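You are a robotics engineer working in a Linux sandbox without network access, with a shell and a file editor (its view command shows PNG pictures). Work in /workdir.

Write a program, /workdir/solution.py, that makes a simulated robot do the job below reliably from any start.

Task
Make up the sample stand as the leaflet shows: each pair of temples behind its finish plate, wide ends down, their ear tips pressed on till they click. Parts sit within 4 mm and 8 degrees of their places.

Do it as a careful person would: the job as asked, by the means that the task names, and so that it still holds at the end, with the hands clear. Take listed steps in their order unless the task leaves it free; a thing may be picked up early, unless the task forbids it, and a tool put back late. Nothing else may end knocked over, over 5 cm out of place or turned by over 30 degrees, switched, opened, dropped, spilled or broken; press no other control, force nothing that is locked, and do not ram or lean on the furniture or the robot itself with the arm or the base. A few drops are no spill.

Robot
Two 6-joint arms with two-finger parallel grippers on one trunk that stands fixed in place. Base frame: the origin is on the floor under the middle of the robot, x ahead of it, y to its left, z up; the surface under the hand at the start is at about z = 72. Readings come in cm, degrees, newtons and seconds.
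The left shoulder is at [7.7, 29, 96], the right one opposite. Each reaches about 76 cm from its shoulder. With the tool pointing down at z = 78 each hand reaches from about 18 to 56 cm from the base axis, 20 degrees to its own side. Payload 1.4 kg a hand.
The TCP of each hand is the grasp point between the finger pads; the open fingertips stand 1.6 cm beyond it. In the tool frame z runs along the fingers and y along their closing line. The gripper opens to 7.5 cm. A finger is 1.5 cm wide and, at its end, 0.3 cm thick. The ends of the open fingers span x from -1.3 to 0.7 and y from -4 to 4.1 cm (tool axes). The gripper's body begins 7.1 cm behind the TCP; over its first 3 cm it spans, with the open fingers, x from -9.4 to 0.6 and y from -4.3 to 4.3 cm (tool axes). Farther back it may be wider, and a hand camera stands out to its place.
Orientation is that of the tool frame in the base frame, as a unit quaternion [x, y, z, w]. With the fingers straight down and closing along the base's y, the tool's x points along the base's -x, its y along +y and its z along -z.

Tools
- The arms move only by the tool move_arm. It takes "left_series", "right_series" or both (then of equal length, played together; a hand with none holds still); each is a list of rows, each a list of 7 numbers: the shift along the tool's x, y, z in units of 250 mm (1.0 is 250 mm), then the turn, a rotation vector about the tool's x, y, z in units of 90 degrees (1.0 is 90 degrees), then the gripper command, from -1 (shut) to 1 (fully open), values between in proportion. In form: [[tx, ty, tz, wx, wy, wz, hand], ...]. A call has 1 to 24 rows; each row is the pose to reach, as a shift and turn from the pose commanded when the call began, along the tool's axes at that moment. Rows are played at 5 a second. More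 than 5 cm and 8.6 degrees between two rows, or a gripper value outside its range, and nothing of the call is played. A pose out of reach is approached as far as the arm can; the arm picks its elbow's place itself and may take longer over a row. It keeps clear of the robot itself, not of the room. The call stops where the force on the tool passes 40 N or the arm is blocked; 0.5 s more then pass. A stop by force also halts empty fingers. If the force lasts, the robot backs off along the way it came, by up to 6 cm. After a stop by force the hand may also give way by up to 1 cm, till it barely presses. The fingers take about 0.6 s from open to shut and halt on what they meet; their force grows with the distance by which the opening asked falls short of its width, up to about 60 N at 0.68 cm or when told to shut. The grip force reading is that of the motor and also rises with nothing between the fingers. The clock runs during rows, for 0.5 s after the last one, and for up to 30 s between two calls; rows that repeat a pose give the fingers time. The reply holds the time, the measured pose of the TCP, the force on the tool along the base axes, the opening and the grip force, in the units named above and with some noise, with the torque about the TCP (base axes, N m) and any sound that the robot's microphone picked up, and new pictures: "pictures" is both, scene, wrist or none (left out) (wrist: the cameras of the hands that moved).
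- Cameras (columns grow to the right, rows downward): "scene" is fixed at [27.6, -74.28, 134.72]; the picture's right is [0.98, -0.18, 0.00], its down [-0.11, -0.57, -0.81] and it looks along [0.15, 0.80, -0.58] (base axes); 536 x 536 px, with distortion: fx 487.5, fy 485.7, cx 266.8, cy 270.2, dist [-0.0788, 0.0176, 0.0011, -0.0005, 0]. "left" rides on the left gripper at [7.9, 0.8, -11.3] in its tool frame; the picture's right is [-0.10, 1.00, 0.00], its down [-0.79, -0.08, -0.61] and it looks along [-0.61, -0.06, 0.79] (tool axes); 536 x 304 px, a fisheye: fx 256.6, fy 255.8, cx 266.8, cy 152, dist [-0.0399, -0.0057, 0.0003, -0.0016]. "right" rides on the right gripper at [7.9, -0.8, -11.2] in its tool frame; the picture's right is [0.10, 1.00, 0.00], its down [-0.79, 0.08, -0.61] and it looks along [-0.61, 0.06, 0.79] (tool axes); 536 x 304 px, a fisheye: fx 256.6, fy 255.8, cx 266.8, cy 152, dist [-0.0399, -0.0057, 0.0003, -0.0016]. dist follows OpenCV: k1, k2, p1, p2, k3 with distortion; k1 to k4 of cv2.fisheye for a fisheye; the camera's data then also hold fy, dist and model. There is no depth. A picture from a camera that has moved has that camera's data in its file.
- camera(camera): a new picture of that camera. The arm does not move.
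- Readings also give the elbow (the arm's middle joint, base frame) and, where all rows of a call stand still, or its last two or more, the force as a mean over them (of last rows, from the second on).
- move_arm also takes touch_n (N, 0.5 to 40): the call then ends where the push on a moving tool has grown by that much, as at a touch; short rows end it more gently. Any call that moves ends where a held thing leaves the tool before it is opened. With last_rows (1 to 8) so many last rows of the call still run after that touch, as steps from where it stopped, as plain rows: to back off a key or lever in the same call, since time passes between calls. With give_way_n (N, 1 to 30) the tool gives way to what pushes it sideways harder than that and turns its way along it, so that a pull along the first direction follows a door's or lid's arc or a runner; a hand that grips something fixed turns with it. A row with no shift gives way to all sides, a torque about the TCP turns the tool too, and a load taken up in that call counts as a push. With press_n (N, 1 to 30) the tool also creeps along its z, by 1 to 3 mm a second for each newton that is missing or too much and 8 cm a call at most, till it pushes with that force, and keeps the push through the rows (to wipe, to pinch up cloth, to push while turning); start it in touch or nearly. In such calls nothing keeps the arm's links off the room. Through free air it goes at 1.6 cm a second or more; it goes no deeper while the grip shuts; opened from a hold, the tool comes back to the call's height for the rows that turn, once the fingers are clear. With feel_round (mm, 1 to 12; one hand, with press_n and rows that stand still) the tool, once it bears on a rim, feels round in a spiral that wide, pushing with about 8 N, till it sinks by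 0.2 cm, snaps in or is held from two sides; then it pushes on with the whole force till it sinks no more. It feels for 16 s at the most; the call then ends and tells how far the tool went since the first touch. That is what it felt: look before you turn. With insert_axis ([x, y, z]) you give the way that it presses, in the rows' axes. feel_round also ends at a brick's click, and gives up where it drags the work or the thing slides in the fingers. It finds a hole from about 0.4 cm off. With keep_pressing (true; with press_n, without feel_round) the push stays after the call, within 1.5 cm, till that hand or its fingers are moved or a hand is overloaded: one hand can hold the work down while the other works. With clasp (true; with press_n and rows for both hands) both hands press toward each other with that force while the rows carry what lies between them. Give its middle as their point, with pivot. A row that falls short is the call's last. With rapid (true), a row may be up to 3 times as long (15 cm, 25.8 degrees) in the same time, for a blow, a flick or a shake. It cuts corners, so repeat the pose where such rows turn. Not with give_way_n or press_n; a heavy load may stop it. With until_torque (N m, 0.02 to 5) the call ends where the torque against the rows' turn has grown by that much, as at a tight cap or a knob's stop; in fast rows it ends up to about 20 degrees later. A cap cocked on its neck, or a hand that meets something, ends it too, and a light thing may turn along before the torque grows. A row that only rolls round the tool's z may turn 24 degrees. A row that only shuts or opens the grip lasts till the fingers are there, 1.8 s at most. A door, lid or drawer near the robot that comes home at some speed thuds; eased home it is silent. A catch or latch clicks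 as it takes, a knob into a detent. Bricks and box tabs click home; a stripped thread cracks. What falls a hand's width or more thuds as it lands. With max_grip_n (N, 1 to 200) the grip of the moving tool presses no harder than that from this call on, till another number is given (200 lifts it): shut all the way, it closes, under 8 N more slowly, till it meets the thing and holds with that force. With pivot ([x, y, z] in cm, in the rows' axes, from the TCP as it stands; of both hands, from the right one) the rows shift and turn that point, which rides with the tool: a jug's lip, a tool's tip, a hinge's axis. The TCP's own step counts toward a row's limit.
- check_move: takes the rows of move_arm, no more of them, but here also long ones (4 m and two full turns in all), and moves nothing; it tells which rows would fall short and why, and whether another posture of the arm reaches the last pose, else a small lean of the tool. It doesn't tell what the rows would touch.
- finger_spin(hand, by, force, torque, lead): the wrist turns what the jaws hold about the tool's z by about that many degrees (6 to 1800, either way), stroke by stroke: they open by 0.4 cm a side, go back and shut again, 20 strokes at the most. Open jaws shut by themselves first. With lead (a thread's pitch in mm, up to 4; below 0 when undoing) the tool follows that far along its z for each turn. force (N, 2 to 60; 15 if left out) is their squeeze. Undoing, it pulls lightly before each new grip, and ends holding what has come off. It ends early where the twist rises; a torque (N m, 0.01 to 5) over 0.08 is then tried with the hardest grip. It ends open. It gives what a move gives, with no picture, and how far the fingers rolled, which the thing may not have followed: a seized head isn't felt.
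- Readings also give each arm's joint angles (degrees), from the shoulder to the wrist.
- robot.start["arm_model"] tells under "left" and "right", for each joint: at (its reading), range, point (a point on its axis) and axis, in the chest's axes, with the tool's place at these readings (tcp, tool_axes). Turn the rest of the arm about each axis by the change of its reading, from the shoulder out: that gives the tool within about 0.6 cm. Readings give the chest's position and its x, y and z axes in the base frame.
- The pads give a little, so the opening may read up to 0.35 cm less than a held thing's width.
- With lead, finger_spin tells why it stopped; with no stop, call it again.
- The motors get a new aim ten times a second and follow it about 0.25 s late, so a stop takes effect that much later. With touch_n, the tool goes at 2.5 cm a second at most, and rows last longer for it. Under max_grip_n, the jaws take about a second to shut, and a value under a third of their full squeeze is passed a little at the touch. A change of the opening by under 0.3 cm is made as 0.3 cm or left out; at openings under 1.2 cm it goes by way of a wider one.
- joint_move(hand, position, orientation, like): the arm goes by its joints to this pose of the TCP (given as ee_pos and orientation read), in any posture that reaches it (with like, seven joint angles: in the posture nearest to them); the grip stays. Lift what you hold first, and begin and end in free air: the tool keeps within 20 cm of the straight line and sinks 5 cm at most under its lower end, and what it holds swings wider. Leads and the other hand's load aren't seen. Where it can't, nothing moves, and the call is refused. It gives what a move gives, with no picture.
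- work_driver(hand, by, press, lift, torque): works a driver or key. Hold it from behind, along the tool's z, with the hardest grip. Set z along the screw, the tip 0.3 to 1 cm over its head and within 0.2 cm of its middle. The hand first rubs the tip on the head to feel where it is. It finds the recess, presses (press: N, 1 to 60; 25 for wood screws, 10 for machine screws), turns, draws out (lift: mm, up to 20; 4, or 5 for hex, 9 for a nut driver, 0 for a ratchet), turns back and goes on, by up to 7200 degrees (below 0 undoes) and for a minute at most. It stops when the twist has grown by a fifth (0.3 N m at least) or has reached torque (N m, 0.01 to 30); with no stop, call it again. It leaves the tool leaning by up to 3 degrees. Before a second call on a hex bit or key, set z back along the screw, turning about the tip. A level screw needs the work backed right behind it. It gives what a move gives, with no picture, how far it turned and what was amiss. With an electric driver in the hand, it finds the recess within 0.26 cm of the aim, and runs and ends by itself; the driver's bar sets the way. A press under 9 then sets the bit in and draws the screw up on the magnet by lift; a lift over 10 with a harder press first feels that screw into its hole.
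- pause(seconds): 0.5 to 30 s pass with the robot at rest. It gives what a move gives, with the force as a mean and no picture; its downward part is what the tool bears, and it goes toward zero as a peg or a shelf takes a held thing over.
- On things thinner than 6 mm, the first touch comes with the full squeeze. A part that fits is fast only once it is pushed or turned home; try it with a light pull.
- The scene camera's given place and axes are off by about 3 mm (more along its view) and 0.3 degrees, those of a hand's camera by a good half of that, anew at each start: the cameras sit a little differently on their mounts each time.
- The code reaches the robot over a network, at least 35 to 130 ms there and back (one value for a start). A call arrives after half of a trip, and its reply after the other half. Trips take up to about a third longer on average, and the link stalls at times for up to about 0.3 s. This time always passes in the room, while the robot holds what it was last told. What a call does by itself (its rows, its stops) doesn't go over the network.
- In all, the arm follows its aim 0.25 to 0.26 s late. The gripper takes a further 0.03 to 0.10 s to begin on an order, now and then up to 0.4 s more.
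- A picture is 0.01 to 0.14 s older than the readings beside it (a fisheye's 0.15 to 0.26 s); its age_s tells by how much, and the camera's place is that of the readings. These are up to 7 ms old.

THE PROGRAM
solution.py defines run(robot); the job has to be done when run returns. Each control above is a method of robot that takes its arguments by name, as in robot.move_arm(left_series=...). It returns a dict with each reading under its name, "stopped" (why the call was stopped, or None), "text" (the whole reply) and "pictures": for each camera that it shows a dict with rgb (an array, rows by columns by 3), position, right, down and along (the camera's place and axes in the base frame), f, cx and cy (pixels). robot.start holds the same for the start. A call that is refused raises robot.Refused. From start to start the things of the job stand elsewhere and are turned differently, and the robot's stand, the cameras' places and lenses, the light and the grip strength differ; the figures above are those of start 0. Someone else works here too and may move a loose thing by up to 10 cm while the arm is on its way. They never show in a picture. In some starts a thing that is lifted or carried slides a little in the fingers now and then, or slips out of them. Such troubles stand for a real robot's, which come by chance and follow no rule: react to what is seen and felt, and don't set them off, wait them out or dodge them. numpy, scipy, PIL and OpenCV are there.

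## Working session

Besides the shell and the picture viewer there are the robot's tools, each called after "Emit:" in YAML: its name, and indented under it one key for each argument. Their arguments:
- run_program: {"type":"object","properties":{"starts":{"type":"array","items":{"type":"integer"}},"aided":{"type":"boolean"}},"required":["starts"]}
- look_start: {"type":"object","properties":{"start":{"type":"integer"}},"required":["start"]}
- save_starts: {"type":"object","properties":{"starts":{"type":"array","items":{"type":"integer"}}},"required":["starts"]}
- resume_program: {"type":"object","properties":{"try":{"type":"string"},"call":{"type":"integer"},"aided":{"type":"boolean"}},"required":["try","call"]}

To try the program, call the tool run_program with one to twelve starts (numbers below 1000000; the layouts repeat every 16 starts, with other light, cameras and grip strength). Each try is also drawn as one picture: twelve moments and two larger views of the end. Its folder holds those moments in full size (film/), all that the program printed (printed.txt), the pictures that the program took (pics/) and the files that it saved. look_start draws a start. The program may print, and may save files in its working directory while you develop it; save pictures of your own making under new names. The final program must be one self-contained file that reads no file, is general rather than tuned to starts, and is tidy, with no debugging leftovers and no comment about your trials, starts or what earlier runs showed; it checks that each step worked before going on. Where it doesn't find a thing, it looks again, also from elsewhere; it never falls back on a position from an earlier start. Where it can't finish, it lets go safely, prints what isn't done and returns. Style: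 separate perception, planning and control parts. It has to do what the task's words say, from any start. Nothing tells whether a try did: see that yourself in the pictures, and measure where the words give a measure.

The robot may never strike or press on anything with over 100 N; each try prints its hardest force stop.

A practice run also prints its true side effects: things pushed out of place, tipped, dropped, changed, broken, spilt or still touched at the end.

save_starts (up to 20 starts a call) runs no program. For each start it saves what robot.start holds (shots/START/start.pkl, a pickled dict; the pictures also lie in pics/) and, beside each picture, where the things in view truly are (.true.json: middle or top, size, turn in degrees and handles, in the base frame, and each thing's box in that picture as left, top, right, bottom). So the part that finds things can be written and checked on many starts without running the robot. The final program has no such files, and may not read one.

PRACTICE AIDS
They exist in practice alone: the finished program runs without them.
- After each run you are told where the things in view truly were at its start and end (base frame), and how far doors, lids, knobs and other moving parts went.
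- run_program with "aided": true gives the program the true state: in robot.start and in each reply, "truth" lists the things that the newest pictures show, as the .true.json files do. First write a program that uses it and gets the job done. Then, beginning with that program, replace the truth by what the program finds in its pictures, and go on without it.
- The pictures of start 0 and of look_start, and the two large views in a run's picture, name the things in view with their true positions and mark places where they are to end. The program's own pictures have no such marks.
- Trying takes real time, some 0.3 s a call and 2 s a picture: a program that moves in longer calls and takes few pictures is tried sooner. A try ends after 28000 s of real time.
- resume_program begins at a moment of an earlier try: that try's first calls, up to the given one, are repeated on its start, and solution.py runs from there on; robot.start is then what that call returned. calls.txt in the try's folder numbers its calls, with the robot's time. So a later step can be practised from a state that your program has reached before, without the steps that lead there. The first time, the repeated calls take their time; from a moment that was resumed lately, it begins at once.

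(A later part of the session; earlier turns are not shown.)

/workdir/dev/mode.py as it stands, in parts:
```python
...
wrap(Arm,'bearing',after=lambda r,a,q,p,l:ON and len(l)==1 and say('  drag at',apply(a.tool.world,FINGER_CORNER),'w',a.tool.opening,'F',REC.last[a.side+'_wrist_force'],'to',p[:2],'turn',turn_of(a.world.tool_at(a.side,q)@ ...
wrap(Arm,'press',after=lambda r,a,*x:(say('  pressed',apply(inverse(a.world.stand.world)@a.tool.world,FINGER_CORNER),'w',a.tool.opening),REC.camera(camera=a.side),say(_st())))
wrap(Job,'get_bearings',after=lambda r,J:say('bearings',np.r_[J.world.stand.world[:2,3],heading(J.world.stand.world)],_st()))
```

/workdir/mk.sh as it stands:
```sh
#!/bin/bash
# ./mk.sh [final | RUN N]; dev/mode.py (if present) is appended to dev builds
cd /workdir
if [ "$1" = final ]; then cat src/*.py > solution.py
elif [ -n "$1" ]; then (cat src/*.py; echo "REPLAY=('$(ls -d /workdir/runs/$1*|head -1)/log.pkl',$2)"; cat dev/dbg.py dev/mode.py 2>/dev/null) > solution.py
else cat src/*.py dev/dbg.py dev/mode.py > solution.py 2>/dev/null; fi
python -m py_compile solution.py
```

Emit:
run_program:
  starts: [85,103,72,95,89]
  aided: true

```text
start 85: the program crashed; ended at 109 s after 45 calls; force stops 0; side effects: ts stand is still touched; picture: runs/035_start85/film.png
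truly, at the start (base frame, cm): sample stand middle [64.0, 3.4, 73.9], turned -85.0 degrees; gold finish plate middle [69.2, -20.5, 74.8], turned -115.0 degrees; gold temple middle [50.4, 22.3, 78.4], turned -75.0 degrees; gold temple middle [47.4, 18.1, 78.4], turned -75.0 degrees; nickel finish plate middle [65.6, -18.8, 74.8], turned -115.0 degrees; nickel temple middle [46.0, 24.4, 78.4], turned -75.0 degrees; nickel temple middle [52.1, 16.1, 78.4], turned -75.0 degrees; copper finish plate middle [66.9, -25.3, 74.8], turned -115.0 degrees; copper temple middle [48.2, 15.1, 78.4], turned -75.0 degrees; copper temple middle [49.5, 25.4, 78.4], turned -75.0 degrees; black finish plate middle [63.3, -23.6, 74.8], turned -115.0 degrees; black temple middle [51.2, 19.2, 78.4], turned -75.0 degrees; black temple middle [46.9, 21.3, 78.4], turned -75.0 degrees; brown ear tip middle [42.6, -16.8, 76.0], turned -98.0 degrees; brown ear tip middle [46.1, -20.5, 76.0], turned -98.0 degrees; blue ear tip middle [47.0, -14.2, 76.0], turned -98.0 degrees
truly, at the end (base frame, cm): sample stand middle [64.0, 3.4, 73.9], turned -85.0 degrees; gold finish plate middle [69.2, -20.5, 74.8], turned -115.0 degrees; gold temple middle [50.4, 22.3, 78.4], turned -75.0 degrees; nickel finish plate middle [65.6, -18.8, 74.8], turned -115.0 degrees; nickel temple middle [46.0, 24.4, 78.4], turned -75.0 degrees; nickel temple middle [52.1, 16.1, 78.4], turned -75.0 degrees; copper finish plate middle [66.9, -25.3, 74.8], turned -115.0 degrees; black finish plate middle [63.3, -23.6, 74.8], turned -115.0 degrees; black temple middle [51.2, 19.2, 78.4], turned -75.0 degrees; black temple middle [46.9, 21.3, 78.4], turned -75.0 degrees; brown ear tip middle [42.6, -16.8, 76.0], turned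 -98.0 degrees; brown ear tip middle [46.1, -20.5, 76.0], turned -98.0 degrees; blue ear tip middle [47.0, -14.2, 76.0], turned -98.0 degrees; blue ear tip middle [41.7, -23.1, 76.0], turned -98.0 degrees; green ear tip middle [43.0, -13.6, 76.0], turned -98.0 degrees; green ear tip middle [46.6, -17.3, 76.0], turned -98.0 degrees
^^^^
  File "solution.py", line 2424, in new
    if after: after(r,*a,**k)
              ~~~~~^^^^^^^^^^
  File "solution.py", line 2502, in <lambda>
    wrap(Arm,'bearing',after=lambda r,a,q,p,l:ON and len(l)==1 and say('  drag at',apply(a.tool.world,FINGER_CORNER),'w',a.tool.opening,'F',REC.last[a.side+'_wrist_force'],'to',p[:2],'turn',turn_of(a.world.tool_at(a.side,q)@inverse(a.tool.world)).round(0),'pull',l[0][[0,1,5]].round(1)))
                                                                                                                                            ~~~~~~~~^^^^^^^^^^^^^^^^^^^^^^^
KeyError: 'left_wrist_force'
Traceback (most recent call last):
  File "solution.py", line 2495, in run
    try: _run(REC)
         ~~~~^^^^^
  File "solution.py", line 2362, in run
    job.make_up()
    ~~~~~~~~~~~^^
  File "solution.py", line 2331, in make_up
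    self.persist(self.draw_up_stand)
    ~~~~~~~~~~~~^^^^^^^^^^^^^^^^^^^^
  File "solution.py", line 2249, in persist
    return action(attempt)
  File "solution.py", line 2262, in draw_up_stand
    self.hands[way[0].side].slide_stand(*way)
    ~~~~~~~~~~~~~~~~~~~~~~~~~~~~~~~~~~~^^^^^^
  File "solution.py", line 2423, in new
    r=old(*a,**k)
  File "solution.py", line 1987, in slide_stand
    self.drag([place @ grip.tool for place in path[1:] + path[-1:]])
    ~~~~~~~~~^^^^^^^^^^^^^^^^^^^^^^^^^^^^^^^^^^^^^^^^^^^^^^^^^^^^^^^
  File "solution.py", line 2423, in new
    r=old(*a,**k)
  File "solution.py", line 1999, in drag
    self.arm.play(self.arm.bearing(self.joints_to(place), point, [pull]))
                  ~~~~~~~~~~~~~~~~^^^^^^^^^^^^^^^^^^^^^^^^^^^^^^^^^^^^^^
  File "solution.py", line 2424, in new
    if after: after(r,*a,**k)
              ~~~~~^^^^^^^^^^
  File "solution.py", line 2502, in <lambda>
    wrap(Arm,'bearing',after=lambda r,a,q,p,l:ON and len(l)==1 and say('  drag at',apply(a.tool.world,FINGER_CORNER),'w',a.tool.opening,'F',REC.last[a.side+'_wrist_force'],'to',p[:2],'turn',turn_of(a.world.tool_at(a.side,q)@inverse(a.tool.world)).round(0),'pull',l[0][[0,1,5]].round(1)))
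                                                                                                                                            ~~~~~~~~^^^^^^^^^^^^^^^^^^^^^^^
KeyError: 'left_wrist_force'

start 103: the program crashed; ended at 94 s after 36 calls; force stops 0; side effects: none; picture: runs/035_start103/film.png
truly, at the start (base frame, cm): sample stand middle [61.1, 1.8, 73.9], turned -89.0 degrees; gold finish plate middle [63.3, -20.2, 74.8], turned -73.0 degrees; gold temple middle [43.8, 28.3, 78.4], turned -93.0 degrees; gold temple middle [39.6, 25.3, 78.4], turned -93.0 degrees; nickel finish plate middle [59.5, -21.4, 74.8], turned -73.0 degrees; nickel temple middle [40.3, 31.6, 78.4], turned -93.0 degrees; nickel temple middle [43.5, 21.9, 78.4], turned -93.0 degrees; copper finish plate middle [64.8, -25.4, 74.8], turned -73.0 degrees; copper temple middle [39.5, 22.1, 78.4], turned -93.0 degrees; copper temple middle [44.0, 31.5, 78.4], turned -93.0 degrees; black finish plate middle [61.0, -26.6, 74.8], turned -73.0 degrees; black temple middle [43.6, 25.1, 78.4], turned -93.0 degrees; black temple middle [40.2, 28.4, 78.4], turned -93.0 degrees; brown ear tip middle [47.6, -11.0, 76.0], turned -95.0 degrees; brown ear tip middle [51.3, -14.5, 76.0], turned -95.0 degrees; blue ear tip middle [51.9, -8.1, 76.0], turned -95.0 degrees
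truly, at the end (base frame, cm): sample stand middle [61.1, 1.8, 73.9], turned -89.0 degrees; gold finish plate middle [63.3, -20.2, 74.8], turned -73.0 degrees; nickel finish plate middle [59.5, -21.4, 74.8], turned -73.0 degrees; nickel temple middle [40.3, 31.6, 78.4], turned -93.0 degrees; copper finish plate middle [64.8, -25.4, 74.8], turned -73.0 degrees; black finish plate middle [61.0, -26.6, 74.8], turned -73.0 degrees; black temple middle [40.2, 28.4, 78.4], turned -93.0 degrees; brown ear tip middle [47.6, -11.0, 76.0], turned -95.0 degrees; brown ear tip middle [51.3, -14.5, 76.0], turned -95.0 degrees; blue ear tip middle [51.9, -8.1, 76.0], turned -95.0 degrees; blue ear tip middle [47.0, -17.3, 76.0], turned -95.0 degrees; green ear tip middle [47.9, -7.8, 76.0], turned -95.0 degrees; green ear tip middle [51.6, -11.3, 76.0], turned -95.0 degrees; red ear tip middle [51.0, -17.7, 76.0], turned -95.0 degrees; red ear tip middle [47.3, -14.1, 76.0], turned -95.0 degrees; tip holder middle [49.4, -12.7, 73.3], turned -95.0 degrees
^^^^
  File "solution.py", line 2424, in new
    if after: after(r,*a,**k)
              ~~~~~^^^^^^^^^^
  File "solution.py", line 2502, in <lambda>
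    wrap(Arm,'bearing',after=lambda r,a,q,p,l:ON and len(l)==1 and say('  drag at',apply(a.tool.world,FINGER_CORNER),'w',a.tool.opening,'F',REC.last[a.side+'_wrist_force'],'to',p[:2],'turn',turn_of(a.world.tool_at(a.side,q)@inverse(a.tool.world)).round(0),'pull',l[0][[0,1,5]].round(1)))
                                                                                                                                            ~~~~~~~~^^^^^^^^^^^^^^^^^^^^^^^
KeyError: 'left_wrist_force'
Traceback (most recent call last):
  File "solution.py", line 2495, in run
    try: _run(REC)
         ~~~~^^^^^
  File "solution.py", line 2362, in run
    job.make_up()
    ~~~~~~~~~~~^^
  File "solution.py", line 2331, in make_up
    self.persist(self.draw_up_stand)
    ~~~~~~~~~~~~^^^^^^^^^^^^^^^^^^^^
  File "solution.py", line 2249, in persist
    return action(attempt)
  File "solution.py", line 2262, in draw_up_stand
    self.hands[way[0].side].slide_stand(*way)
    ~~~~~~~~~~~~~~~~~~~~~~~~~~~~~~~~~~~^^^^^^
  File "solution.py", line 2423, in new
    r=old(*a,**k)
  File "solution.py", line 1987, in slide_stand
    self.drag([place @ grip.tool for place in path[1:] + path[-1:]])
    ~~~~~~~~~^^^^^^^^^^^^^^^^^^^^^^^^^^^^^^^^^^^^^^^^^^^^^^^^^^^^^^^
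  File "solution.py", line 2423, in new
    r=old(*a,**k)
  File "solution.py", line 1999, in drag
    self.arm.play(self.arm.bearing(self.joints_to(place), point, [pull]))
                  ~~~~~~~~~~~~~~~~^^^^^^^^^^^^^^^^^^^^^^^^^^^^^^^^^^^^^^
  File "solution.py", line 2424, in new
    if after: after(r,*a,**k)
              ~~~~~^^^^^^^^^^
  File "solution.py", line 2502, in <lambda>
    wrap(Arm,'bearing',after=lambda r,a,q,p,l:ON and len(l)==1 and say('  drag at',apply(a.tool.world,FINGER_CORNER),'w',a.tool.opening,'F',REC.last[a.side+'_wrist_force'],'to',p[:2],'turn',turn_of(a.world.tool_at(a.side,q)@inverse(a.tool.world)).round(0),'pull',l[0][[0,1,5]].round(1)))
                                                                                                                                            ~~~~~~~~^^^^^^^^^^^^^^^^^^^^^^^
KeyError: 'left_wrist_force'

start 72: the program crashed; ended at 98 s after 42 calls; force stops 0; side effects: none; picture: runs/035_start72/film.png
truly, at the start (base frame, cm): sample stand middle [63.2, -2.8, 73.9], turned -85.0 degrees; gold finish plate middle [66.8, -26.3, 74.8], turned -71.0 degrees; gold temple middle [51.5, 22.8, 78.4], turned -86.0 degrees; gold temple middle [47.7, 19.4, 78.4], turned -86.0 degrees; nickel finish plate middle [63.1, -27.7, 74.8], turned -71.0 degrees; nickel temple middle [47.7, 25.8, 78.4], turned -86.0 degrees; nickel temple middle [51.9, 16.4, 78.4], turned -86.0 degrees; copper finish plate middle [68.6, -31.4, 74.8], turned -71.0 degrees; copper temple middle [47.9, 16.2, 78.4], turned -86.0 degrees; copper temple middle [51.3, 26.0, 78.4], turned -86.0 degrees; black finish plate middle [64.9, -32.8, 74.8], turned -71.0 degrees; black temple middle [51.7, 19.6, 78.4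], turned -86.0 degrees; black temple middle [47.9, 22.6, 78.4], turned -86.0 degrees; brown ear tip middle [45.4, -17.1, 76.0], turned -67.0 degrees; brown ear tip middle [50.4, -18.5, 76.0], turned -67.0 degrees; blue ear tip middle [47.9, -12.6, 76.0], turned -67.0 degrees
truly, at the end (base frame, cm): sample stand middle [63.2, -2.8, 73.9], turned -85.0 degrees; gold finish plate middle [66.8, -26.3, 74.8], turned -71.0 degrees; nickel finish plate middle [63.1, -27.7, 74.8], turned -71.0 degrees; nickel temple middle [51.9, 16.4, 78.4], turned -86.0 degrees; copper finish plate middle [68.6, -31.4, 74.8], turned -71.0 degrees; black finish plate middle [64.9, -32.8, 74.8], turned -71.0 degrees; brown ear tip middle [45.4, -17.1, 76.0], turned -67.0 degrees; brown ear tip middle [50.4, -18.5, 76.0], turned -67.0 degrees; blue ear tip middle [47.9, -12.6, 76.0], turned -67.0 degrees; blue ear tip middle [47.9, -23.0, 76.0], turned -67.0 degrees; green ear tip middle [44.2, -14.2, 76.0], turned -67.0 degrees; green ear tip middle [49.1, -15.6, 76.0], turned -67.0 degrees; red ear tip middle [51.6, -21.5, 76.0], turned -67.0 degrees; red ear tip middle [46.7, -20.1, 76.0], turned -67.0 degrees; tip holder middle [47.9, -17.8, 73.3], turned -67.0 degrees; temple holder middle [49.8, 21.1, 73.6], turned -86.0 degrees
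^^
  File "solution.py", line 2424, in new
    if after: after(r,*a,**k)
              ~~~~~^^^^^^^^^^
  File "solution.py", line 2502, in <lambda>
    wrap(Arm,'bearing',after=lambda r,a,q,p,l:ON and len(l)==1 and say('  drag at',apply(a.tool.world,FINGER_CORNER),'w',a.tool.opening,'F',REC.last[a.side+'_wrist_force'],'to',p[:2],'turn',turn_of(a.world.tool_at(a.side,q)@inverse(a.tool.world)).round(0),'pull',l[0][[0,1,5]].round(1)))
                                                                                                                                            ~~~~~~~~^^^^^^^^^^^^^^^^^^^^^^^
KeyError: 'right_wrist_force'
Traceback (most recent call last):
  File "solution.py", line 2495, in run
    try: _run(REC)
         ~~~~^^^^^
  File "solution.py", line 2362, in run
    job.make_up()
    ~~~~~~~~~~~^^
  File "solution.py", line 2331, in make_up
    self.persist(self.draw_up_stand)
    ~~~~~~~~~~~~^^^^^^^^^^^^^^^^^^^^
  File "solution.py", line 2249, in persist
    return action(attempt)
  File "solution.py", line 2262, in draw_up_stand
    self.hands[way[0].side].slide_stand(*way)
    ~~~~~~~~~~~~~~~~~~~~~~~~~~~~~~~~~~~^^^^^^
  File "solution.py", line 2423, in new
    r=old(*a,**k)
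  File "solution.py", line 1987, in slide_stand
    self.drag([place @ grip.tool for place in path[1:] + path[-1:]])
    ~~~~~~~~~^^^^^^^^^^^^^^^^^^^^^^^^^^^^^^^^^^^^^^^^^^^^^^^^^^^^^^^
  File "solution.py", line 2423, in new
    r=old(*a,**k)
  File "solution.py", line 1999, in drag
    self.arm.play(self.arm.bearing(self.joints_to(place), point, [pull]))
                  ~~~~~~~~~~~~~~~~^^^^^^^^^^^^^^^^^^^^^^^^^^^^^^^^^^^^^^
  File "solution.py", line 2424, in new
    if after: after(r,*a,**k)
              ~~~~~^^^^^^^^^^
  File "solution.py", line 2502, in <lambda>
    wrap(Arm,'bearing',after=lambda r,a,q,p,l:ON and len(l)==1 and say('  drag at',apply(a.tool.world,FINGER_CORNER),'w',a.tool.opening,'F',REC.last[a.side+'_wrist_force'],'to',p[:2],'turn',turn_of(a.world.tool_at(a.side,q)@inverse(a.tool.world)).round(0),'pull',l[0][[0,1,5]].round(1)))
                                                                                                                                            ~~~~~~~~^^^^^^^^^^^^^^^^^^^^^^^
KeyError: 'right_wrist_force'

start 95: the program crashed; ended at 128 s after 47 calls; force stops 0; side effects: ts stand is still touched; picture: runs/035_start95/film.png
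truly, at the start (base frame, cm): sample stand middle [63.7, 2.1, 73.9], turned -93.0 degrees; gold finish plate middle [62.7, -20.1, 74.8], turned -102.0 degrees; gold temple middle [55.1, 29.2, 78.4], turned -83.0 degrees; gold temple middle [51.6, 25.5, 78.4], turned -83.0 degrees; nickel finish plate middle [58.8, -19.2, 74.8], turned -102.0 degrees; nickel temple middle [51.1, 31.9, 78.4], turned -83.0 degrees; nickel temple middle [55.9, 22.8, 78.4], turned -83.0 degrees; copper finish plate middle [61.6, -25.3, 74.8], turned -102.0 degrees; copper temple middle [52.0, 22.3, 78.4], turned -83.0 degrees; copper temple middle [54.8, 32.3, 78.4], turned -83.0 degrees; black finish plate middle [57.7, -24.5, 74.8], turned -102.0 degrees; black temple middle [55.5, 26.0, 78.4], turned -83.0 degrees; black temple middle [51.5, 28.7, 78.4], turned -83.0 degrees; brown ear tip middle [42.3, -18.8, 76.0], turned -95.0 degrees; brown ear tip middle [46.0, -22.4, 76.0], turned -95.0 degrees; blue ear tip middle [46.6, -16.0, 76.0], turned -95.0 degrees
truly, at the end (base frame, cm): sample stand middle [63.7, 2.1, 73.9], turned -93.0 degrees; gold finish plate middle [62.7, -20.1, 74.8], turned -102.0 degrees; nickel finish plate middle [58.8, -19.2, 74.8], turned -102.0 degrees; copper finish plate middle [61.6, -25.3, 74.8], turned -102.0 degrees; black finish plate middle [57.7, -24.5, 74.8], turned -102.0 degrees; brown ear tip middle [42.3, -18.8, 76.0], turned -95.0 degrees; brown ear tip middle [46.0, -22.4, 76.0], turned -95.0 degrees; blue ear tip middle [46.6, -16.0, 76.0], turned -95.0 degrees; blue ear tip middle [41.7, -25.2, 76.0], turned -95.0 degrees; green ear tip middle [42.6, -15.6, 76.0], turned -95.0 degrees; green ear tip middle [46.3, -19.2, 76.0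], turned -95.0 degrees; red ear tip middle [45.7, -25.6, 76.0], turned -95.0 degrees; red ear tip middle [42.0, -22.0, 76.0], turned -95.0 degrees; temple holder middle [53.5, 27.4, 73.6], turned -83.0 degrees; plate holder middle [60.2, -22.3, 73.0], turned -102.0 degrees; sample stand leaflet middle [87.8, 12.8, 85.3], turned -70.0 degrees
^^^^
  File "solution.py", line 2424, in new
    if after: after(r,*a,**k)
              ~~~~~^^^^^^^^^^
  File "solution.py", line 2502, in <lambda>
    wrap(Arm,'bearing',after=lambda r,a,q,p,l:ON and len(l)==1 and say('  drag at',apply(a.tool.world,FINGER_CORNER),'w',a.tool.opening,'F',REC.last[a.side+'_wrist_force'],'to',p[:2],'turn',turn_of(a.world.tool_at(a.side,q)@inverse(a.tool.world)).round(0),'pull',l[0][[0,1,5]].round(1)))
                                                                                                                                            ~~~~~~~~^^^^^^^^^^^^^^^^^^^^^^^
KeyError: 'left_wrist_force'
Traceback (most recent call last):
  File "solution.py", line 2495, in run
    try: _run(REC)
         ~~~~^^^^^
  File "solution.py", line 2362, in run
    job.make_up()
    ~~~~~~~~~~~^^
  File "solution.py", line 2331, in make_up
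    self.persist(self.draw_up_stand)
    ~~~~~~~~~~~~^^^^^^^^^^^^^^^^^^^^
  File "solution.py", line 2249, in persist
    return action(attempt)
  File "solution.py", line 2262, in draw_up_stand
    self.hands[way[0].side].slide_stand(*way)
    ~~~~~~~~~~~~~~~~~~~~~~~~~~~~~~~~~~~^^^^^^
  File "solution.py", line 2423, in new
    r=old(*a,**k)
  File "solution.py", line 1987, in slide_stand
    self.drag([place @ grip.tool for place in path[1:] + path[-1:]])
    ~~~~~~~~~^^^^^^^^^^^^^^^^^^^^^^^^^^^^^^^^^^^^^^^^^^^^^^^^^^^^^^^
  File "solution.py", line 2423, in new
    r=old(*a,**k)
  File "solution.py", line 1999, in drag
    self.arm.play(self.arm.bearing(self.joints_to(place), point, [pull]))
                  ~~~~~~~~~~~~~~~~^^^^^^^^^^^^^^^^^^^^^^^^^^^^^^^^^^^^^^
  File "solution.py", line 2424, in new
    if after: after(r,*a,**k)
              ~~~~~^^^^^^^^^^
  File "solution.py", line 2502, in <lambda>
    wrap(Arm,'bearing',after=lambda r,a,q,p,l:ON and len(l)==1 and say('  drag at',apply(a.tool.world,FINGER_CORNER),'w',a.tool.opening,'F',REC.last[a.side+'_wrist_force'],'to',p[:2],'turn',turn_of(a.world.tool_at(a.side,q)@inverse(a.tool.world)).round(0),'pull',l[0][[0,1,5]].round(1)))
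                                                                                                                                            ~~~~~~~~^^^^^^^^^^^^^^^^^^^^^^^
KeyError: 'left_wrist_force'

start 89: the program crashed; ended at 103 s after 41 calls; force stops 0; side effects: ts stand is still touched; picture: runs/035_start89/film.png
truly, at the start (base frame, cm): sample stand middle [51.6, 12.2, 73.9], turned 52.0 degrees; gold finish plate middle [64.5, -9.6, 74.8], turned -77.0 degrees; gold temple middle [59.8, 37.8, 78.4], turned -104.0 degrees; gold temple middle [55.1, 35.6, 78.4], turned -104.0 degrees; nickel finish plate middle [60.6, -10.5, 74.8], turned -77.0 degrees; nickel temple middle [57.0, 41.7, 78.4], turned -104.0 degrees; nickel temple middle [58.2, 31.5, 78.4], turned -104.0 degrees; copper finish plate middle [65.7, -14.9, 74.8], turned -77.0 degrees; copper temple middle [54.4, 32.5, 78.4], turned -104.0 degrees; copper temple middle [60.5, 40.9, 78.4], turned -104.0 degrees; black finish plate middle [61.8, -15.8, 74.8], turned -77.0 degrees; black temple middle [59.0, 34.6, 78.4], turned -104.0 degrees; black temple middle [56.2, 38.6, 78.4], turned -104.0 degrees; brown ear tip middle [44.9, -10.5, 76.0], turned -103.0 degrees; brown ear tip middle [48.1, -14.5, 76.0], turned -103.0 degrees; blue ear tip middle [49.5, -8.3, 76.0], turned -103.0 degrees
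truly, at the end (base frame, cm): sample stand middle [51.6, 12.2, 73.9], turned 52.0 degrees; gold finish plate middle [64.5, -9.6, 74.8], turned -77.0 degrees; gold temple middle [59.8, 37.8, 78.4], turned -104.0 degrees; gold temple middle [55.1, 35.6, 78.4], turned -104.0 degrees; nickel finish plate middle [60.6, -10.5, 74.8], turned -77.0 degrees; nickel temple middle [57.0, 41.7, 78.4], turned -104.0 degrees; nickel temple middle [58.2, 31.5, 78.4], turned -104.0 degrees; copper finish plate middle [65.7, -14.9, 74.8], turned -77.0 degrees; copper temple middle [54.4, 32.5, 78.4], turned -104.0 degrees; copper temple middle [60.5, 40.9, 78.4], turned -104.0 degrees; black finish plate middle [61.8, -15.8, 74.8], turned -77.0 degrees; black temple middle [59.0, 34.6, 78.4], turned -104.0 degrees; black temple middle [56.2, 38.6, 78.4], turned -104.0 degrees; brown ear tip middle [44.9, -10.5, 76.0], turned -103.0 degrees; brown ear tip middle [48.1, -14.5, 76.0], turned -103.0 degrees; blue ear tip middle [49.5, -8.3, 76.0], turned -103.0 degrees
^^^^
  File "solution.py", line 2424, in new
    if after: after(r,*a,**k)
              ~~~~~^^^^^^^^^^
  File "solution.py", line 2502, in <lambda>
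    wrap(Arm,'bearing',after=lambda r,a,q,p,l:ON and len(l)==1 and say('  drag at',apply(a.tool.world,FINGER_CORNER),'w',a.tool.opening,'F',REC.last[a.side+'_wrist_force'],'to',p[:2],'turn',turn_of(a.world.tool_at(a.side,q)@inverse(a.tool.world)).round(0),'pull',l[0][[0,1,5]].round(1)))
                                                                                                                                            ~~~~~~~~^^^^^^^^^^^^^^^^^^^^^^^
KeyError: 'left_wrist_force'
Traceback (most recent call last):
  File "solution.py", line 2495, in run
    try: _run(REC)
         ~~~~^^^^^
  File "solution.py", line 2362, in run
    job.make_up()
    ~~~~~~~~~~~^^
  File "solution.py", line 2331, in make_up
    self.persist(self.draw_up_stand)
    ~~~~~~~~~~~~^^^^^^^^^^^^^^^^^^^^
  File "solution.py", line 2249, in persist
    return action(attempt)
  File "solution.py", line 2262, in draw_up_stand
    self.hands[way[0].side].slide_stand(*way)
    ~~~~~~~~~~~~~~~~~~~~~~~~~~~~~~~~~~~^^^^^^
  File "solution.py", line 2423, in new
    r=old(*a,**k)
  File "solution.py", line 1987, in slide_stand
    self.drag([place @ grip.tool for place in path[1:] + path[-1:]])
    ~~~~~~~~~^^^^^^^^^^^^^^^^^^^^^^^^^^^^^^^^^^^^^^^^^^^^^^^^^^^^^^^
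  File "solution.py", line 2423, in new
    r=old(*a,**k)
  File "solution.py", line 1999, in drag
    self.arm.play(self.arm.bearing(self.joints_to(place), point, [pull]))
                  ~~~~~~~~~~~~~~~~^^^^^^^^^^^^^^^^^^^^^^^^^^^^^^^^^^^^^^
  File "solution.py", line 2424, in new
    if after: after(r,*a,**k)
              ~~~~~^^^^^^^^^^
  File "solution.py", line 2502, in <lambda>
    wrap(Arm,'bearing',after=lambda r,a,q,p,l:ON and len(l)==1 and say('  drag at',apply(a.tool.world,FINGER_CORNER),'w',a.tool.opening,'F',REC.last[a.side+'_wrist_force'],'to',p[:2],'turn',turn_of(a.world.tool_at(a.side,q)@inverse(a.tool.world)).round(0),'pull',l[0][[0,1,5]].round(1)))
                                                                                                                                            ~~~~~~~~^^^^^^^^^^^^^^^^^^^^^^^
KeyError: 'left_wrist_force'
```

```bash
cd /workdir; sed -i "s/REC.last\[a.side+'_wrist_force'\]/REC.last.get(a.side+'_wrist_force')/; s/,REC.camera(camera=a.side),say(_st())//" dev/mode.py; cat dev/mode.py | cut -c1-200; ./mk.sh; cat /tmp/sim.txt
```

```text
ATTEMPTS=3;STEPS=[];REVIEWS=0
def _st(): return [(t['centre'][:2],t['yaw'],t['tilt']) for t in REC.last.get('truth',[]) if t['name']=='sample stand']
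ON=[]
wrap(Hand,'drag',lambda h,p:ON.append(h),lambda r,h,p:ON.clear())
wrap(Arm,'bearing',after=lambda r,a,q,p,l:ON and len(l)==1 and say('  drag at',apply(a.tool.world,FINGER_CORNER),'w',a.tool.opening,'F',REC.last.get(a.side+'_wrist_force'),'to',p[:2],'turn',turn_of(a.
wrap(Arm,'press',after=lambda r,a,*x:(say('  pressed',apply(inverse(a.world.stand.world)@a.tool.world,FINGER_CORNER),'w',a.tool.opening)))
wrap(Job,'get_bearings',after=lambda r,J:say('bearings',np.r_[J.world.stand.world[:2,3],heading(J.world.stand.world)],_st()))
slide right 5.2 25 [38.4  7.5] -87.0
Traceback (most recent call last):
  File "/workdir/sim.py", line 69, in <module>
    try: J.make_up();J.withdraw()
         ~~~~~~~~~^^
  File "/workdir/src/60_job.py", line 190, in make_up
    self.persist(functools.partial(self.fill, seat))
    ~~~~~~~~~~~~^^^^^^^^^^^^^^^^^^^^^^^^^^^^^^^^^^^^
  File "/workdir/src/60_job.py", line 105, in persist
    return action(attempt)
  File "/workdir/src/60_job.py", line 144, in fill
    self.put_down(hand, seat)
    ~~~~~~~~~~~~~^^^^^^^^^^^^
  File "/workdir/src/60_job.py", line 126, in put_down
    Fitting(hand, *way).run()
    ~~~~~~~~~~~~~~~~~~~~~~~^^
  File "/workdir/src/50_hand.py", line 301, in run
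    self.call_watcher()
    ~~~~~~~~~~~~~~~~~^^
  File "/workdir/src/50_hand.py", line 277, in call_watcher
    self.watch()
    ~~~~~~~~~~^^
  File "/workdir/src/50_hand.py", line 287, in watch
    self.world.refind(picture, self.temple)
    ~~~~~~~~~~~~~~~~~^^^^^^^^^^^^^^^^^^^^^^
  File "/workdir/src/24_world.py", line 324, in refind
    old = self.belief.match(picture, self.cameras[picture.name], [temple], self.screens(picture.name), 3)[2].get(temple)
                                                  ^^^^^^^^^^^^
AttributeError: 'NoneType' object has no attribute 'name'
```

Emit:
run_program:
  starts: [85,103,72,89]
  aided: true

```text
start 85: the program ran to its end; ended at 301 s after 130 calls; force stops 0; side effects: none; picture: runs/036_start85/film.png
truly, at the start (base frame, cm): sample stand middle [64.0, 3.4, 73.9], turned -85.0 degrees; gold finish plate middle [69.2, -20.5, 74.8], turned -115.0 degrees; gold temple middle [50.4, 22.3, 78.4], turned -75.0 degrees; gold temple middle [47.4, 18.1, 78.4], turned -75.0 degrees; nickel finish plate middle [65.6, -18.8, 74.8], turned -115.0 degrees; nickel temple middle [46.0, 24.4, 78.4], turned -75.0 degrees; nickel temple middle [52.1, 16.1, 78.4], turned -75.0 degrees; copper finish plate middle [66.9, -25.3, 74.8], turned -115.0 degrees; copper temple middle [48.2, 15.1, 78.4], turned -75.0 degrees; copper temple middle [49.5, 25.4, 78.4], turned -75.0 degrees; black finish plate middle [63.3, -23.6, 74.8], turned -115.0 degrees; black temple middle [51.2, 19.2, 78.4], turned -75.0 degrees; black temple middle [46.9, 21.3, 78.4], turned -75.0 degrees; brown ear tip middle [42.6, -16.8, 76.0], turned -98.0 degrees; brown ear tip middle [46.1, -20.5, 76.0], turned -98.0 degrees; blue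 ear tip middle [47.0, -14.2, 76.0], turned -98.0 degrees
truly, at the end (base frame, cm): sample stand middle [61.2, 13.4, 73.9], turned -92.0 degrees; gold finish plate middle [69.2, -20.5, 74.8], turned -115.0 degrees; gold temple middle [50.4, 22.3, 78.4], turned -75.0 degrees; gold temple middle [47.4, 18.1, 78.4], turned -75.0 degrees; nickel finish plate middle [65.6, -18.8, 74.8], turned -115.0 degrees; nickel temple middle [46.0, 24.4, 78.4], turned -75.0 degrees; nickel temple middle [52.1, 16.1, 78.4], turned -75.0 degrees; copper finish plate middle [66.9, -25.3, 74.8], turned -115.0 degrees; copper temple middle [48.2, 15.1, 78.4], turned -75.0 degrees; copper temple middle [49.5, 25.4, 78.4], turned -75.0 degrees; black finish plate middle [63.3, -23.6, 74.8], turned -115.0 degrees; black temple middle [51.2, 19.2, 78.4], turned -75.0 degrees; black temple middle [46.9, 21.3, 78.4], turned -75.0 degrees; brown ear tip middle [42.6, -16.8, 76.0], turned -98.0 degrees; brown ear tip middle [46.1, -20.5, 76.0], turned -98.0 degrees; blue ear tip middle [47.0, -14.2, 76.0], turned -98.0 degrees
Giving up: too many attempts failed
Not done: gold temple, gold temple, gold plate, nickel temple, nickel temple, nickel plate, copper temple, copper temple, copper plate, black temple, black temple, black plate, blue ear tip, green ear tip, red ear tip, brown ear tip, brown ear tip, red ear tip, green ear tip, blue ear tip, the final check

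start 103: the program ran to its end; ended at 324 s after 136 calls; force stops 0; side effects: none; picture: runs/036_start103/film.png
truly, at the start (base frame, cm): sample stand middle [61.1, 1.8, 73.9], turned -89.0 degrees; gold finish plate middle [63.3, -20.2, 74.8], turned -73.0 degrees; gold temple middle [43.8, 28.3, 78.4], turned -93.0 degrees; gold temple middle [39.6, 25.3, 78.4], turned -93.0 degrees; nickel finish plate middle [59.5, -21.4, 74.8], turned -73.0 degrees; nickel temple middle [40.3, 31.6, 78.4], turned -93.0 degrees; nickel temple middle [43.5, 21.9, 78.4], turned -93.0 degrees; copper finish plate middle [64.8, -25.4, 74.8], turned -73.0 degrees; copper temple middle [39.5, 22.1, 78.4], turned -93.0 degrees; copper temple middle [44.0, 31.5, 78.4], turned -93.0 degrees; black finish plate middle [61.0, -26.6, 74.8], turned -73.0 degrees; black temple middle [43.6, 25.1, 78.4], turned -93.0 degrees; black temple middle [40.2, 28.4, 78.4], turned -93.0 degrees; brown ear tip middle [47.6, -11.0, 76.0], turned -95.0 degrees; brown ear tip middle [51.3, -14.5, 76.0], turned -95.0 degrees; blue ear tip middle [51.9, -8.1, 76.0], turned -95.0 degrees
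truly, at the end (base frame, cm): sample stand middle [63.2, 3.5, 73.9], turned -89.0 degrees; gold finish plate middle [63.3, -20.2, 74.8], turned -73.0 degrees; nickel finish plate middle [59.5, -21.4, 74.8], turned -73.0 degrees; nickel temple middle [40.3, 31.6, 78.4], turned -93.0 degrees; copper finish plate middle [64.8, -25.4, 74.8], turned -73.0 degrees; black finish plate middle [61.0, -26.6, 74.8], turned -73.0 degrees; black temple middle [40.2, 28.4, 78.4], turned -93.0 degrees; brown ear tip middle [47.6, -11.0, 76.0], turned -95.0 degrees; brown ear tip middle [51.3, -14.5, 76.0], turned -95.0 degrees; blue ear tip middle [51.9, -8.1, 76.0], turned -95.0 degrees; blue ear tip middle [47.0, -17.3, 76.0], turned -95.0 degrees; green ear tip middle [47.9, -7.8, 76.0], turned -95.0 degrees; green ear tip middle [51.6, -11.3, 76.0], turned -95.0 degrees; red ear tip middle [51.0, -17.7, 76.0], turned -95.0 degrees; red ear tip middle [47.3, -14.1, 76.0], turned -95.0 degrees; temple holder middle [41.9, 26.8, 73.6], turned -93.0 degrees
Giving up: too many attempts failed
Not done: gold temple, gold temple, gold plate, nickel temple, nickel temple, nickel plate, copper temple, copper temple, copper plate, black temple, black temple, black plate, blue ear tip, green ear tip, red ear tip, brown ear tip, brown ear tip, red ear tip, green ear tip, blue ear tip, the final check

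start 72: the program ran to its end; ended at 283 s after 129 calls; force stops 0; side effects: none; picture: runs/036_start72/film.png
truly, at the start (base frame, cm): sample stand middle [63.2, -2.8, 73.9], turned -85.0 degrees; gold finish plate middle [66.8, -26.3, 74.8], turned -71.0 degrees; gold temple middle [51.5, 22.8, 78.4], turned -86.0 degrees; gold temple middle [47.7, 19.4, 78.4], turned -86.0 degrees; nickel finish plate middle [63.1, -27.7, 74.8], turned -71.0 degrees; nickel temple middle [47.7, 25.8, 78.4], turned -86.0 degrees; nickel temple middle [51.9, 16.4, 78.4], turned -86.0 degrees; copper finish plate middle [68.6, -31.4, 74.8], turned -71.0 degrees; copper temple middle [47.9, 16.2, 78.4], turned -86.0 degrees; copper temple middle [51.3, 26.0, 78.4], turned -86.0 degrees; black finish plate middle [64.9, -32.8, 74.8], turned -71.0 degrees; black temple middle [51.7, 19.6, 78.4], turned -86.0 degrees; black temple middle [47.9, 22.6, 78.4], turned -86.0 degrees; brown ear tip middle [45.4, -17.1, 76.0], turned -67.0 degrees; brown ear tip middle [50.4, -18.5, 76.0], turned -67.0 degrees; blue ear tip middle [47.9, -12.6, 76.0], turned -67.0 degrees
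truly, at the end (base frame, cm): sample stand middle [63.0, -2.9, 73.9], turned -85.0 degrees; gold finish plate middle [66.8, -26.3, 74.8], turned -71.0 degrees; gold temple middle [51.5, 22.8, 78.4], turned -86.0 degrees; nickel finish plate middle [63.1, -27.7, 74.8], turned -71.0 degrees; nickel temple middle [47.7, 25.8, 78.4], turned -86.0 degrees; nickel temple middle [51.9, 16.4, 78.4], turned -86.0 degrees; copper finish plate middle [68.6, -31.4, 74.8], turned -71.0 degrees; copper temple middle [47.9, 16.2, 78.4], turned -86.0 degrees; copper temple middle [51.3, 26.0, 78.4], turned -86.0 degrees; black finish plate middle [64.9, -32.8, 74.8], turned -71.0 degrees; black temple middle [51.7, 19.6, 78.4], turned -86.0 degrees; black temple middle [47.9, 22.6, 78.4], turned -86.0 degrees; brown ear tip middle [45.4, -17.1, 76.0], turned -67.0 degrees; brown ear tip middle [50.4, -18.5, 76.0], turned -67.0 degrees; blue ear tip middle [47.9, -12.6, 76.0], turned -67.0 degrees; blue ear tip middle [47.9, -23.0, 76.0], turned -67.0 degrees
Giving up: too many attempts failed
Not done: gold temple, gold temple, gold plate, nickel temple, nickel temple, nickel plate, copper temple, copper temple, copper plate, black temple, black temple, black plate, blue ear tip, green ear tip, red ear tip, brown ear tip, brown ear tip, red ear tip, green ear tip, blue ear tip, the final check

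start 89: the program ran to its end; ended at 322 s after 175 calls; force stops 0; side effects: none; picture: runs/036_start89/film.png
truly, at the start (base frame, cm): sample stand middle [51.6, 12.2, 73.9], turned 52.0 degrees; gold finish plate middle [64.5, -9.6, 74.8], turned -77.0 degrees; gold temple middle [59.8, 37.8, 78.4], turned -104.0 degrees; gold temple middle [55.1, 35.6, 78.4], turned -104.0 degrees; nickel finish plate middle [60.6, -10.5, 74.8], turned -77.0 degrees; nickel temple middle [57.0, 41.7, 78.4], turned -104.0 degrees; nickel temple middle [58.2, 31.5, 78.4], turned -104.0 degrees; copper finish plate middle [65.7, -14.9, 74.8], turned -77.0 degrees; copper temple middle [54.4, 32.5, 78.4], turned -104.0 degrees; copper temple middle [60.5, 40.9, 78.4], turned -104.0 degrees; black finish plate middle [61.8, -15.8, 74.8], turned -77.0 degrees; black temple middle [59.0, 34.6, 78.4], turned -104.0 degrees; black temple middle [56.2, 38.6, 78.4], turned -104.0 degrees; brown ear tip middle [44.9, -10.5, 76.0], turned -103.0 degrees; brown ear tip middle [48.1, -14.5, 76.0], turned -103.0 degrees; blue ear tip middle [49.5, -8.3, 76.0], turned -103.0 degrees
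truly, at the end (base frame, cm): sample stand middle [47.5, 13.1, 73.9], turned 4.0 degrees; gold finish plate middle [64.5, -9.6, 74.8], turned -77.0 degrees; gold temple middle [59.8, 37.8, 78.4], turned -104.0 degrees; gold temple middle [55.1, 35.6, 78.4], turned -104.0 degrees; nickel finish plate middle [60.6, -10.5, 74.8], turned -77.0 degrees; nickel temple middle [57.0, 41.7, 78.4], turned -104.0 degrees; nickel temple middle [58.2, 31.5, 78.4], turned -104.0 degrees; copper finish plate middle [65.7, -14.9, 74.8], turned -77.0 degrees; copper temple middle [54.4, 32.5, 78.4], turned -104.0 degrees; copper temple middle [60.5, 40.9, 78.4], turned -104.0 degrees; black finish plate middle [61.8, -15.8, 74.8], turned -77.0 degrees; black temple middle [59.0, 34.6, 78.4], turned -104.0 degrees; black temple middle [56.2, 38.6, 78.4], turned -104.0 degrees; brown ear tip middle [44.9, -10.5, 76.0], turned -103.0 degrees; brown ear tip middle [48.1, -14.5, 76.0], turned -103.0 degrees; blue ear tip middle [49.5, -8.3, 76.0], turned -103.0 degrees
Giving up: too many attempts failed
Not done: gold temple, gold temple, gold plate, nickel temple, nickel temple, nickel plate, copper temple, copper temple, copper plate, black temple, black temple, black plate, blue ear tip, green ear tip, red ear tip, brown ear tip, brown ear tip, red ear tip, green ear tip, blue ear tip, the final check
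```

```bash
cd /workdir; for d in runs/036_start{72,89,85}; do echo == $d; grep -E "SLIDE|pressed|drag|Trying again" $d/dev.txt | cut -c1-170 | head -24; done
```

```text
== runs/036_start72
[24 67s] SLIDE STAND right 3.0 [-0.   -3.22  4.09] 8 [ 63.06  -3.   -85.1 ] [ 56.06  -5.   -70.1 ]
[37 91s]   pressed [ 0.06 -2.65  2.55] w 7.5
[39 94s]   pressed [-0.14 -2.62  2.6 ] w 3.04
[39 94s]   drag at [60.44 -3.08 74.6 ] w 3.04 F [-3.8, -2.0, 1.4] to [59.47 -3.22] turn [-0. -0. -0.] pull [0. 0. 0.]
[40 95s]   drag at [60.24 -3.01 74.38] w 3.04 F [7.2, 2.9, 5.6] to [59.47 -3.22] turn [-1.  1. -0.] pull [-1.9 -0.4 -0. ]
[41 96s]   drag at [60.11 -2.95 74.32] w 3.04 F [8.4, 3.7, 4.9] to [59.47 -3.22] turn [-1.  1. -0.] pull [-3.5 -1.  -0. ]
[42 97s]   drag at [60.02 -2.98 74.26] w 3.04 F [9.6, 3.5, 5.3] to [58.47 -3.22] turn [-1.  1. -1.] pull [-4.9 -1.4 -0.1]
[43 98s]   drag at [59.93 -2.94 74.24] w 3.04 F [13.4, 4.1, 2.3] to [58.47 -3.22] turn [-1.  3. -1.] pull [-8.5 -2.  -0.1]
Trying again: stopped in row 1 (right hand): the arm was blocked; the commanded pose is now the measured one
[58 135s] SLIDE STAND right 3.0 [-0.   -3.22  4.09] 8 [ 63.03  -3.07 -85.13] [ 56.03  -5.07 -70.13]
[70 160s]   pressed [-0.06 -2.63  2.59] w 7.5
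[72 163s]   pressed [-0.17 -2.63  2.58] w 3.04
[72 163s]   drag at [60.4  -3.1  74.58] w 3.04 F [-2.4, -1.5, 2.5] to [59.43 -3.29] turn [-0. -0. -0.] pull [0. 0. 0.]
[73 164s]   drag at [60.15 -2.94 74.39] w 3.04 F [6.2, 4.0, 6.3] to [59.43 -3.29] turn [-1.  1. -0.] pull [-1.8 -0.7 -0. ]
[74 165s]   drag at [60.05 -2.99 74.29] w 3.04 F [6.8, 3.3, 6.8] to [59.43 -3.29] turn [-0.  1. -0.] pull [-3.3 -1.3 -0. ]
[75 166s]   drag at [59.94 -2.97 74.21] w 3.04 F [9.2, 6.3, 7.2] to [58.43 -3.29] turn [-0.  1. -1.] pull [-4.6 -2.  -0.1]
[76 167s]   drag at [59.85 -2.95 74.22] w 3.04 F [13.1, 5.8, 3.0] to [58.43 -3.29] turn [-1.  3. -1.] pull [-8.1 -2.7 -0.1]
Trying again: stopped in row 1 (right hand): the arm was blocked; the commanded pose is now the measured one
[92 206s] SLIDE STAND right 3.0 [-0.   -3.22  4.09] 8 [ 62.95  -3.09 -85.13] [ 55.95  -5.09 -70.13]
[107 234s]   pressed [ 0.12 -2.62  2.58] w 7.5
[109 238s]   pressed [-0.1  -2.6   2.62] w 3.04
[109 238s]   drag at [60.36 -3.19 74.62] w 3.04 F [5.1, 2.4, 0.3] to [59.35 -3.31] turn [-1. -0. -0.] pull [0. 0. 0.]
[110 239s]   drag at [60.1  -3.03 74.37] w 3.04 F [4.1, 1.6, 6.5] to [59.35 -3.31] turn [-1.  1. -1.] pull [-1.9 -0.6 -0. ]
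[111 239s]   drag at [60.   -2.98 74.32] w 3.04 F [7.0, 1.7, 6.8] to [59.35 -3.31] turn [-1.  1. -1.] pull [-3.5 -1.2 -0.1]
== runs/036_start89
[24 67s] SLIDE STAND left 5.2 [0.25 2.6  4.49] 30 [51.41 12.46 52.52] [ 46.41  13.46 -92.48]
[35 97s]   pressed [0.07 2.77 2.71] w 7.5
[37 100s]   pressed [0.09 2.62 2.72] w 5.17
[37 100s]   drag at [49.41 14.1  74.72] w 5.17 F [-0.9, 0.2, 0.4] to [48.49 14.21] turn [ 0. -0. -5.] pull [0. 0. 0.]
[38 101s]   drag at [49.23 14.01 74.66] w 5.2 F [9.6, -4.6, 8.6] to [48.49 14.21] turn [ 1.  1. -4.] pull [-1.9  0.4 -0.2]
[39 102s]   drag at [48.97 14.   74.64] w 5.17 F [9.2, -3.0, 8.6] to [48.49 14.21] turn [ 1.  1. -4.] pull [-3.1  0.8 -0.3]
[40 102s]   drag at [48.91 13.99 74.65] w 5.17 F [7.8, -3.4, 8.0] to [48.49 14.21] turn [ 1.  0. -4.] pull [-4.1  1.3 -0.5]
[41 103s]   drag at [48.89 14.   74.64] w 5.2 F [11.5, -4.4, 6.9] to [48.65 14.37] turn [ 1.  0. -9.] pull [-5.1  1.7 -0.7]
[42 104s]   drag at [48.43 14.22 74.55] w 5.2 F [8.6, -4.1, 7.0] to [48.65 14.37] turn [ 0. -0. -6.] pull [-4.6  2.  -0.9]
[43 105s]   drag at [48.46 14.31 74.54] w 5.2 F [5.0, -2.9, 7.1] to [48.65 14.37] turn [-0. -0. -6.] pull [-4.1  2.2 -1.2]
[44 106s]   drag at [48.49 14.33 74.54] w 5.22 F [3.8, -2.8, 7.4] to [48.65 14.37] turn [-0. -0. -5.] pull [-3.7  2.2 -1.2]
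[45 107s]   drag at [48.51 14.35 74.54] w 5.22 F [4.9, -4.6, 7.2] to [48.65 14.37] turn [-0. -0. -5.] pull [-3.4  2.3 -1.2]
[46 108s]   drag at [48.52 14.35 74.54] w 5.22 F [3.7, -3.3, 7.3] to [48.65 14.37] turn [-0. -0. -5.] pull [-3.1  2.3 -1.2]
[47 108s]   drag at [48.51 14.38 74.56] w 5.22 F [5.6, -3.8, 7.9] to [48.65 14.37] turn [-0. -0. -5.] pull [-2.7  2.3 -1.2]
[48 109s]   drag at [48.52 14.38 74.56] w 5.22 F [8.4, -4.9, 7.7] to [48.65 14.37] turn [-0. -0. -5.] pull [-2.4  2.3 -1.2]
Trying again: the stand does not follow
[62 140s] SLIDE STAND left 5.2 [0.6 2.6 4.4] 29 [50.8  12.6  50.39] [ 44.8   13.6  -89.61]
[80 176s]   pressed [0.06 2.79 2.78] w 7.5
[82 179s]   pressed [0.09 2.62 2.77] w 5.2
[82 179s]   drag at [48.89 14.34 74.77] w 5.2 F [-1.0, -0.1, 0.6] to [47.95 14.43] turn [ 0. -0. -5.] pull [0. 0. 0.]
[83 180s]   drag at [48.77 14.23 74.65] w 5.2 F [9.8, -3.0, 9.1] to [47.95 14.43] turn [ 0.  1. -4.] pull [-2.   0.4 -0.2]
[84 180s]   drag at [48.53 14.26 74.65] w 5.2 F [10.2, -2.7, 7.7] to [47.95 14.43] turn [-0.  0. -4.] pull [-3.5  0.7 -0.3]
[85 182s]   drag at [48.46 14.27 74.62] w 5.2 F [8.4, -2.7, 7.2] to [47.12 14.58] turn [-0.  0. -9.] pull [-4.7  1.1 -0.5]
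[86 182s]   drag at [47.68 14.69 74.62] w 5.2 F [10.0, -1.0, 8.5] to [47.12 14.58] turn [-0. -0. -5.] pull [-6.1  0.9 -0.7]
== runs/036_start85
[30 72s] SLIDE STAND left 3.0 [-0.   -3.22  4.09] 16 [ 63.85   3.55 -84.78] [ 52.85  -2.45 -69.78]
[43 105s]   pressed [ 0.13 -2.48  2.6 ] w 7.48
[45 109s]   pressed [-0.01 -2.5   2.6 ] w 3.03
[45 109s]   drag at [61.35  3.36 74.6 ] w 3.03 F [-8.3, 5.4, 1.1] to [61.25  4.54] turn [-0.  0. -5.] pull [0. 0. 0.]
[46 110s]   drag at [61.34  3.59 74.35] w 3.06 F [4.8, -8.1, 8.0] to [61.25  4.54] turn [ 0.  2. -4.] pull [-0.2  1.9 -0.2]
[47 111s]   drag at [61.36  3.74 74.32] w 3.06 F [3.1, -10.7, 6.9] to [61.25  4.54] turn [ 1.  2. -4.] pull [-0.5  3.5 -0.3]
[48 112s]   drag at [61.34  3.84 74.31] w 3.06 F [2.8, -11.1, 6.4] to [61.25  4.54] turn [ 1.  2. -4.] pull [-0.7  4.9 -0.5]
[49 112s]   drag at [61.28  3.96 74.23] w 3.06 F [4.2, -13.0, 6.1] to [61.26  4.77] turn [ 0.  2. -9.] pull [-0.8  6.1 -0.6]
[50 114s]   drag at [61.46  4.65 74.24] w 3.06 F [2.6, -12.3, 7.0] to [61.26  4.77] turn [ 1.  1. -5.] pull [-1.3  6.3 -0.8]
[51 114s]   drag at [61.44  4.62 74.21] w 3.06 F [-0.6, -9.5, 7.4] to [61.26  4.77] turn [ 1.  1. -5.] pull [-1.7  6.6 -1. ]
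[52 115s]   drag at [61.42  4.6  74.2 ] w 3.06 F [2.7, -12.9, 7.6] to [61.26  4.77] turn [ 1.  1. -5.] pull [-2.1  6.9 -1.2]
[53 116s]   drag at [61.38  4.65 74.21] w 3.06 F [2.2, -11.1, 7.0] to [60.29  4.99] turn [ 0.  1. -9.] pull [-2.4  7.1 -1.2]
Trying again: stopped in row 1 (left hand): the arm was blocked; the commanded pose is now the measured one
[73 164s] SLIDE STAND left 3.0 [-0.   -3.22  4.09] 12 [ 63.56   4.86 -92.7 ] [ 53.56  -2.14 -72.7 ]
[87 197s]   pressed [-0.24 -2.52  2.55] w 7.48
[89 201s]   pressed [-0.24 -2.49  2.55] w 3.03
[89 201s]   drag at [61.09  5.19 74.55] w 3.03 F [-1.3, 1.0, 2.2] to [59.99  4.21] turn [ 0.  0. -5.] pull [0. 0. 0.]
[90 202s]   drag at [60.78  4.9  74.32] w 3.06 F [4.1, -3.4, 7.5] to [59.99  4.21] turn [ 0.  1. -4.] pull [-2.  -1.4 -0.2]
[91 203s]   drag at [60.69  4.76 74.3 ] w 3.03 F [5.2, 0.3, 6.0] to [59.99  4.21] turn [ 0.  1. -4.] pull [-3.8 -2.5 -0.3]
[92 204s]   drag at [60.62  4.66 74.29] w 3.03 F [9.1, -0.6, 8.1] to [59.99  4.21] turn [ 0.  1. -4.] pull [-5.3 -3.4 -0.5]
Trying again: stopped in row 1 (left hand): the arm was blocked; the commanded pose is now the measured one
[115 261s] SLIDE STAND left 3.0 [-0.   -3.22  4.09] 12 [ 63.59   4.74 -92.74] [ 53.59  -2.26 -72.74]
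Trying again: the stand is not where it was
```

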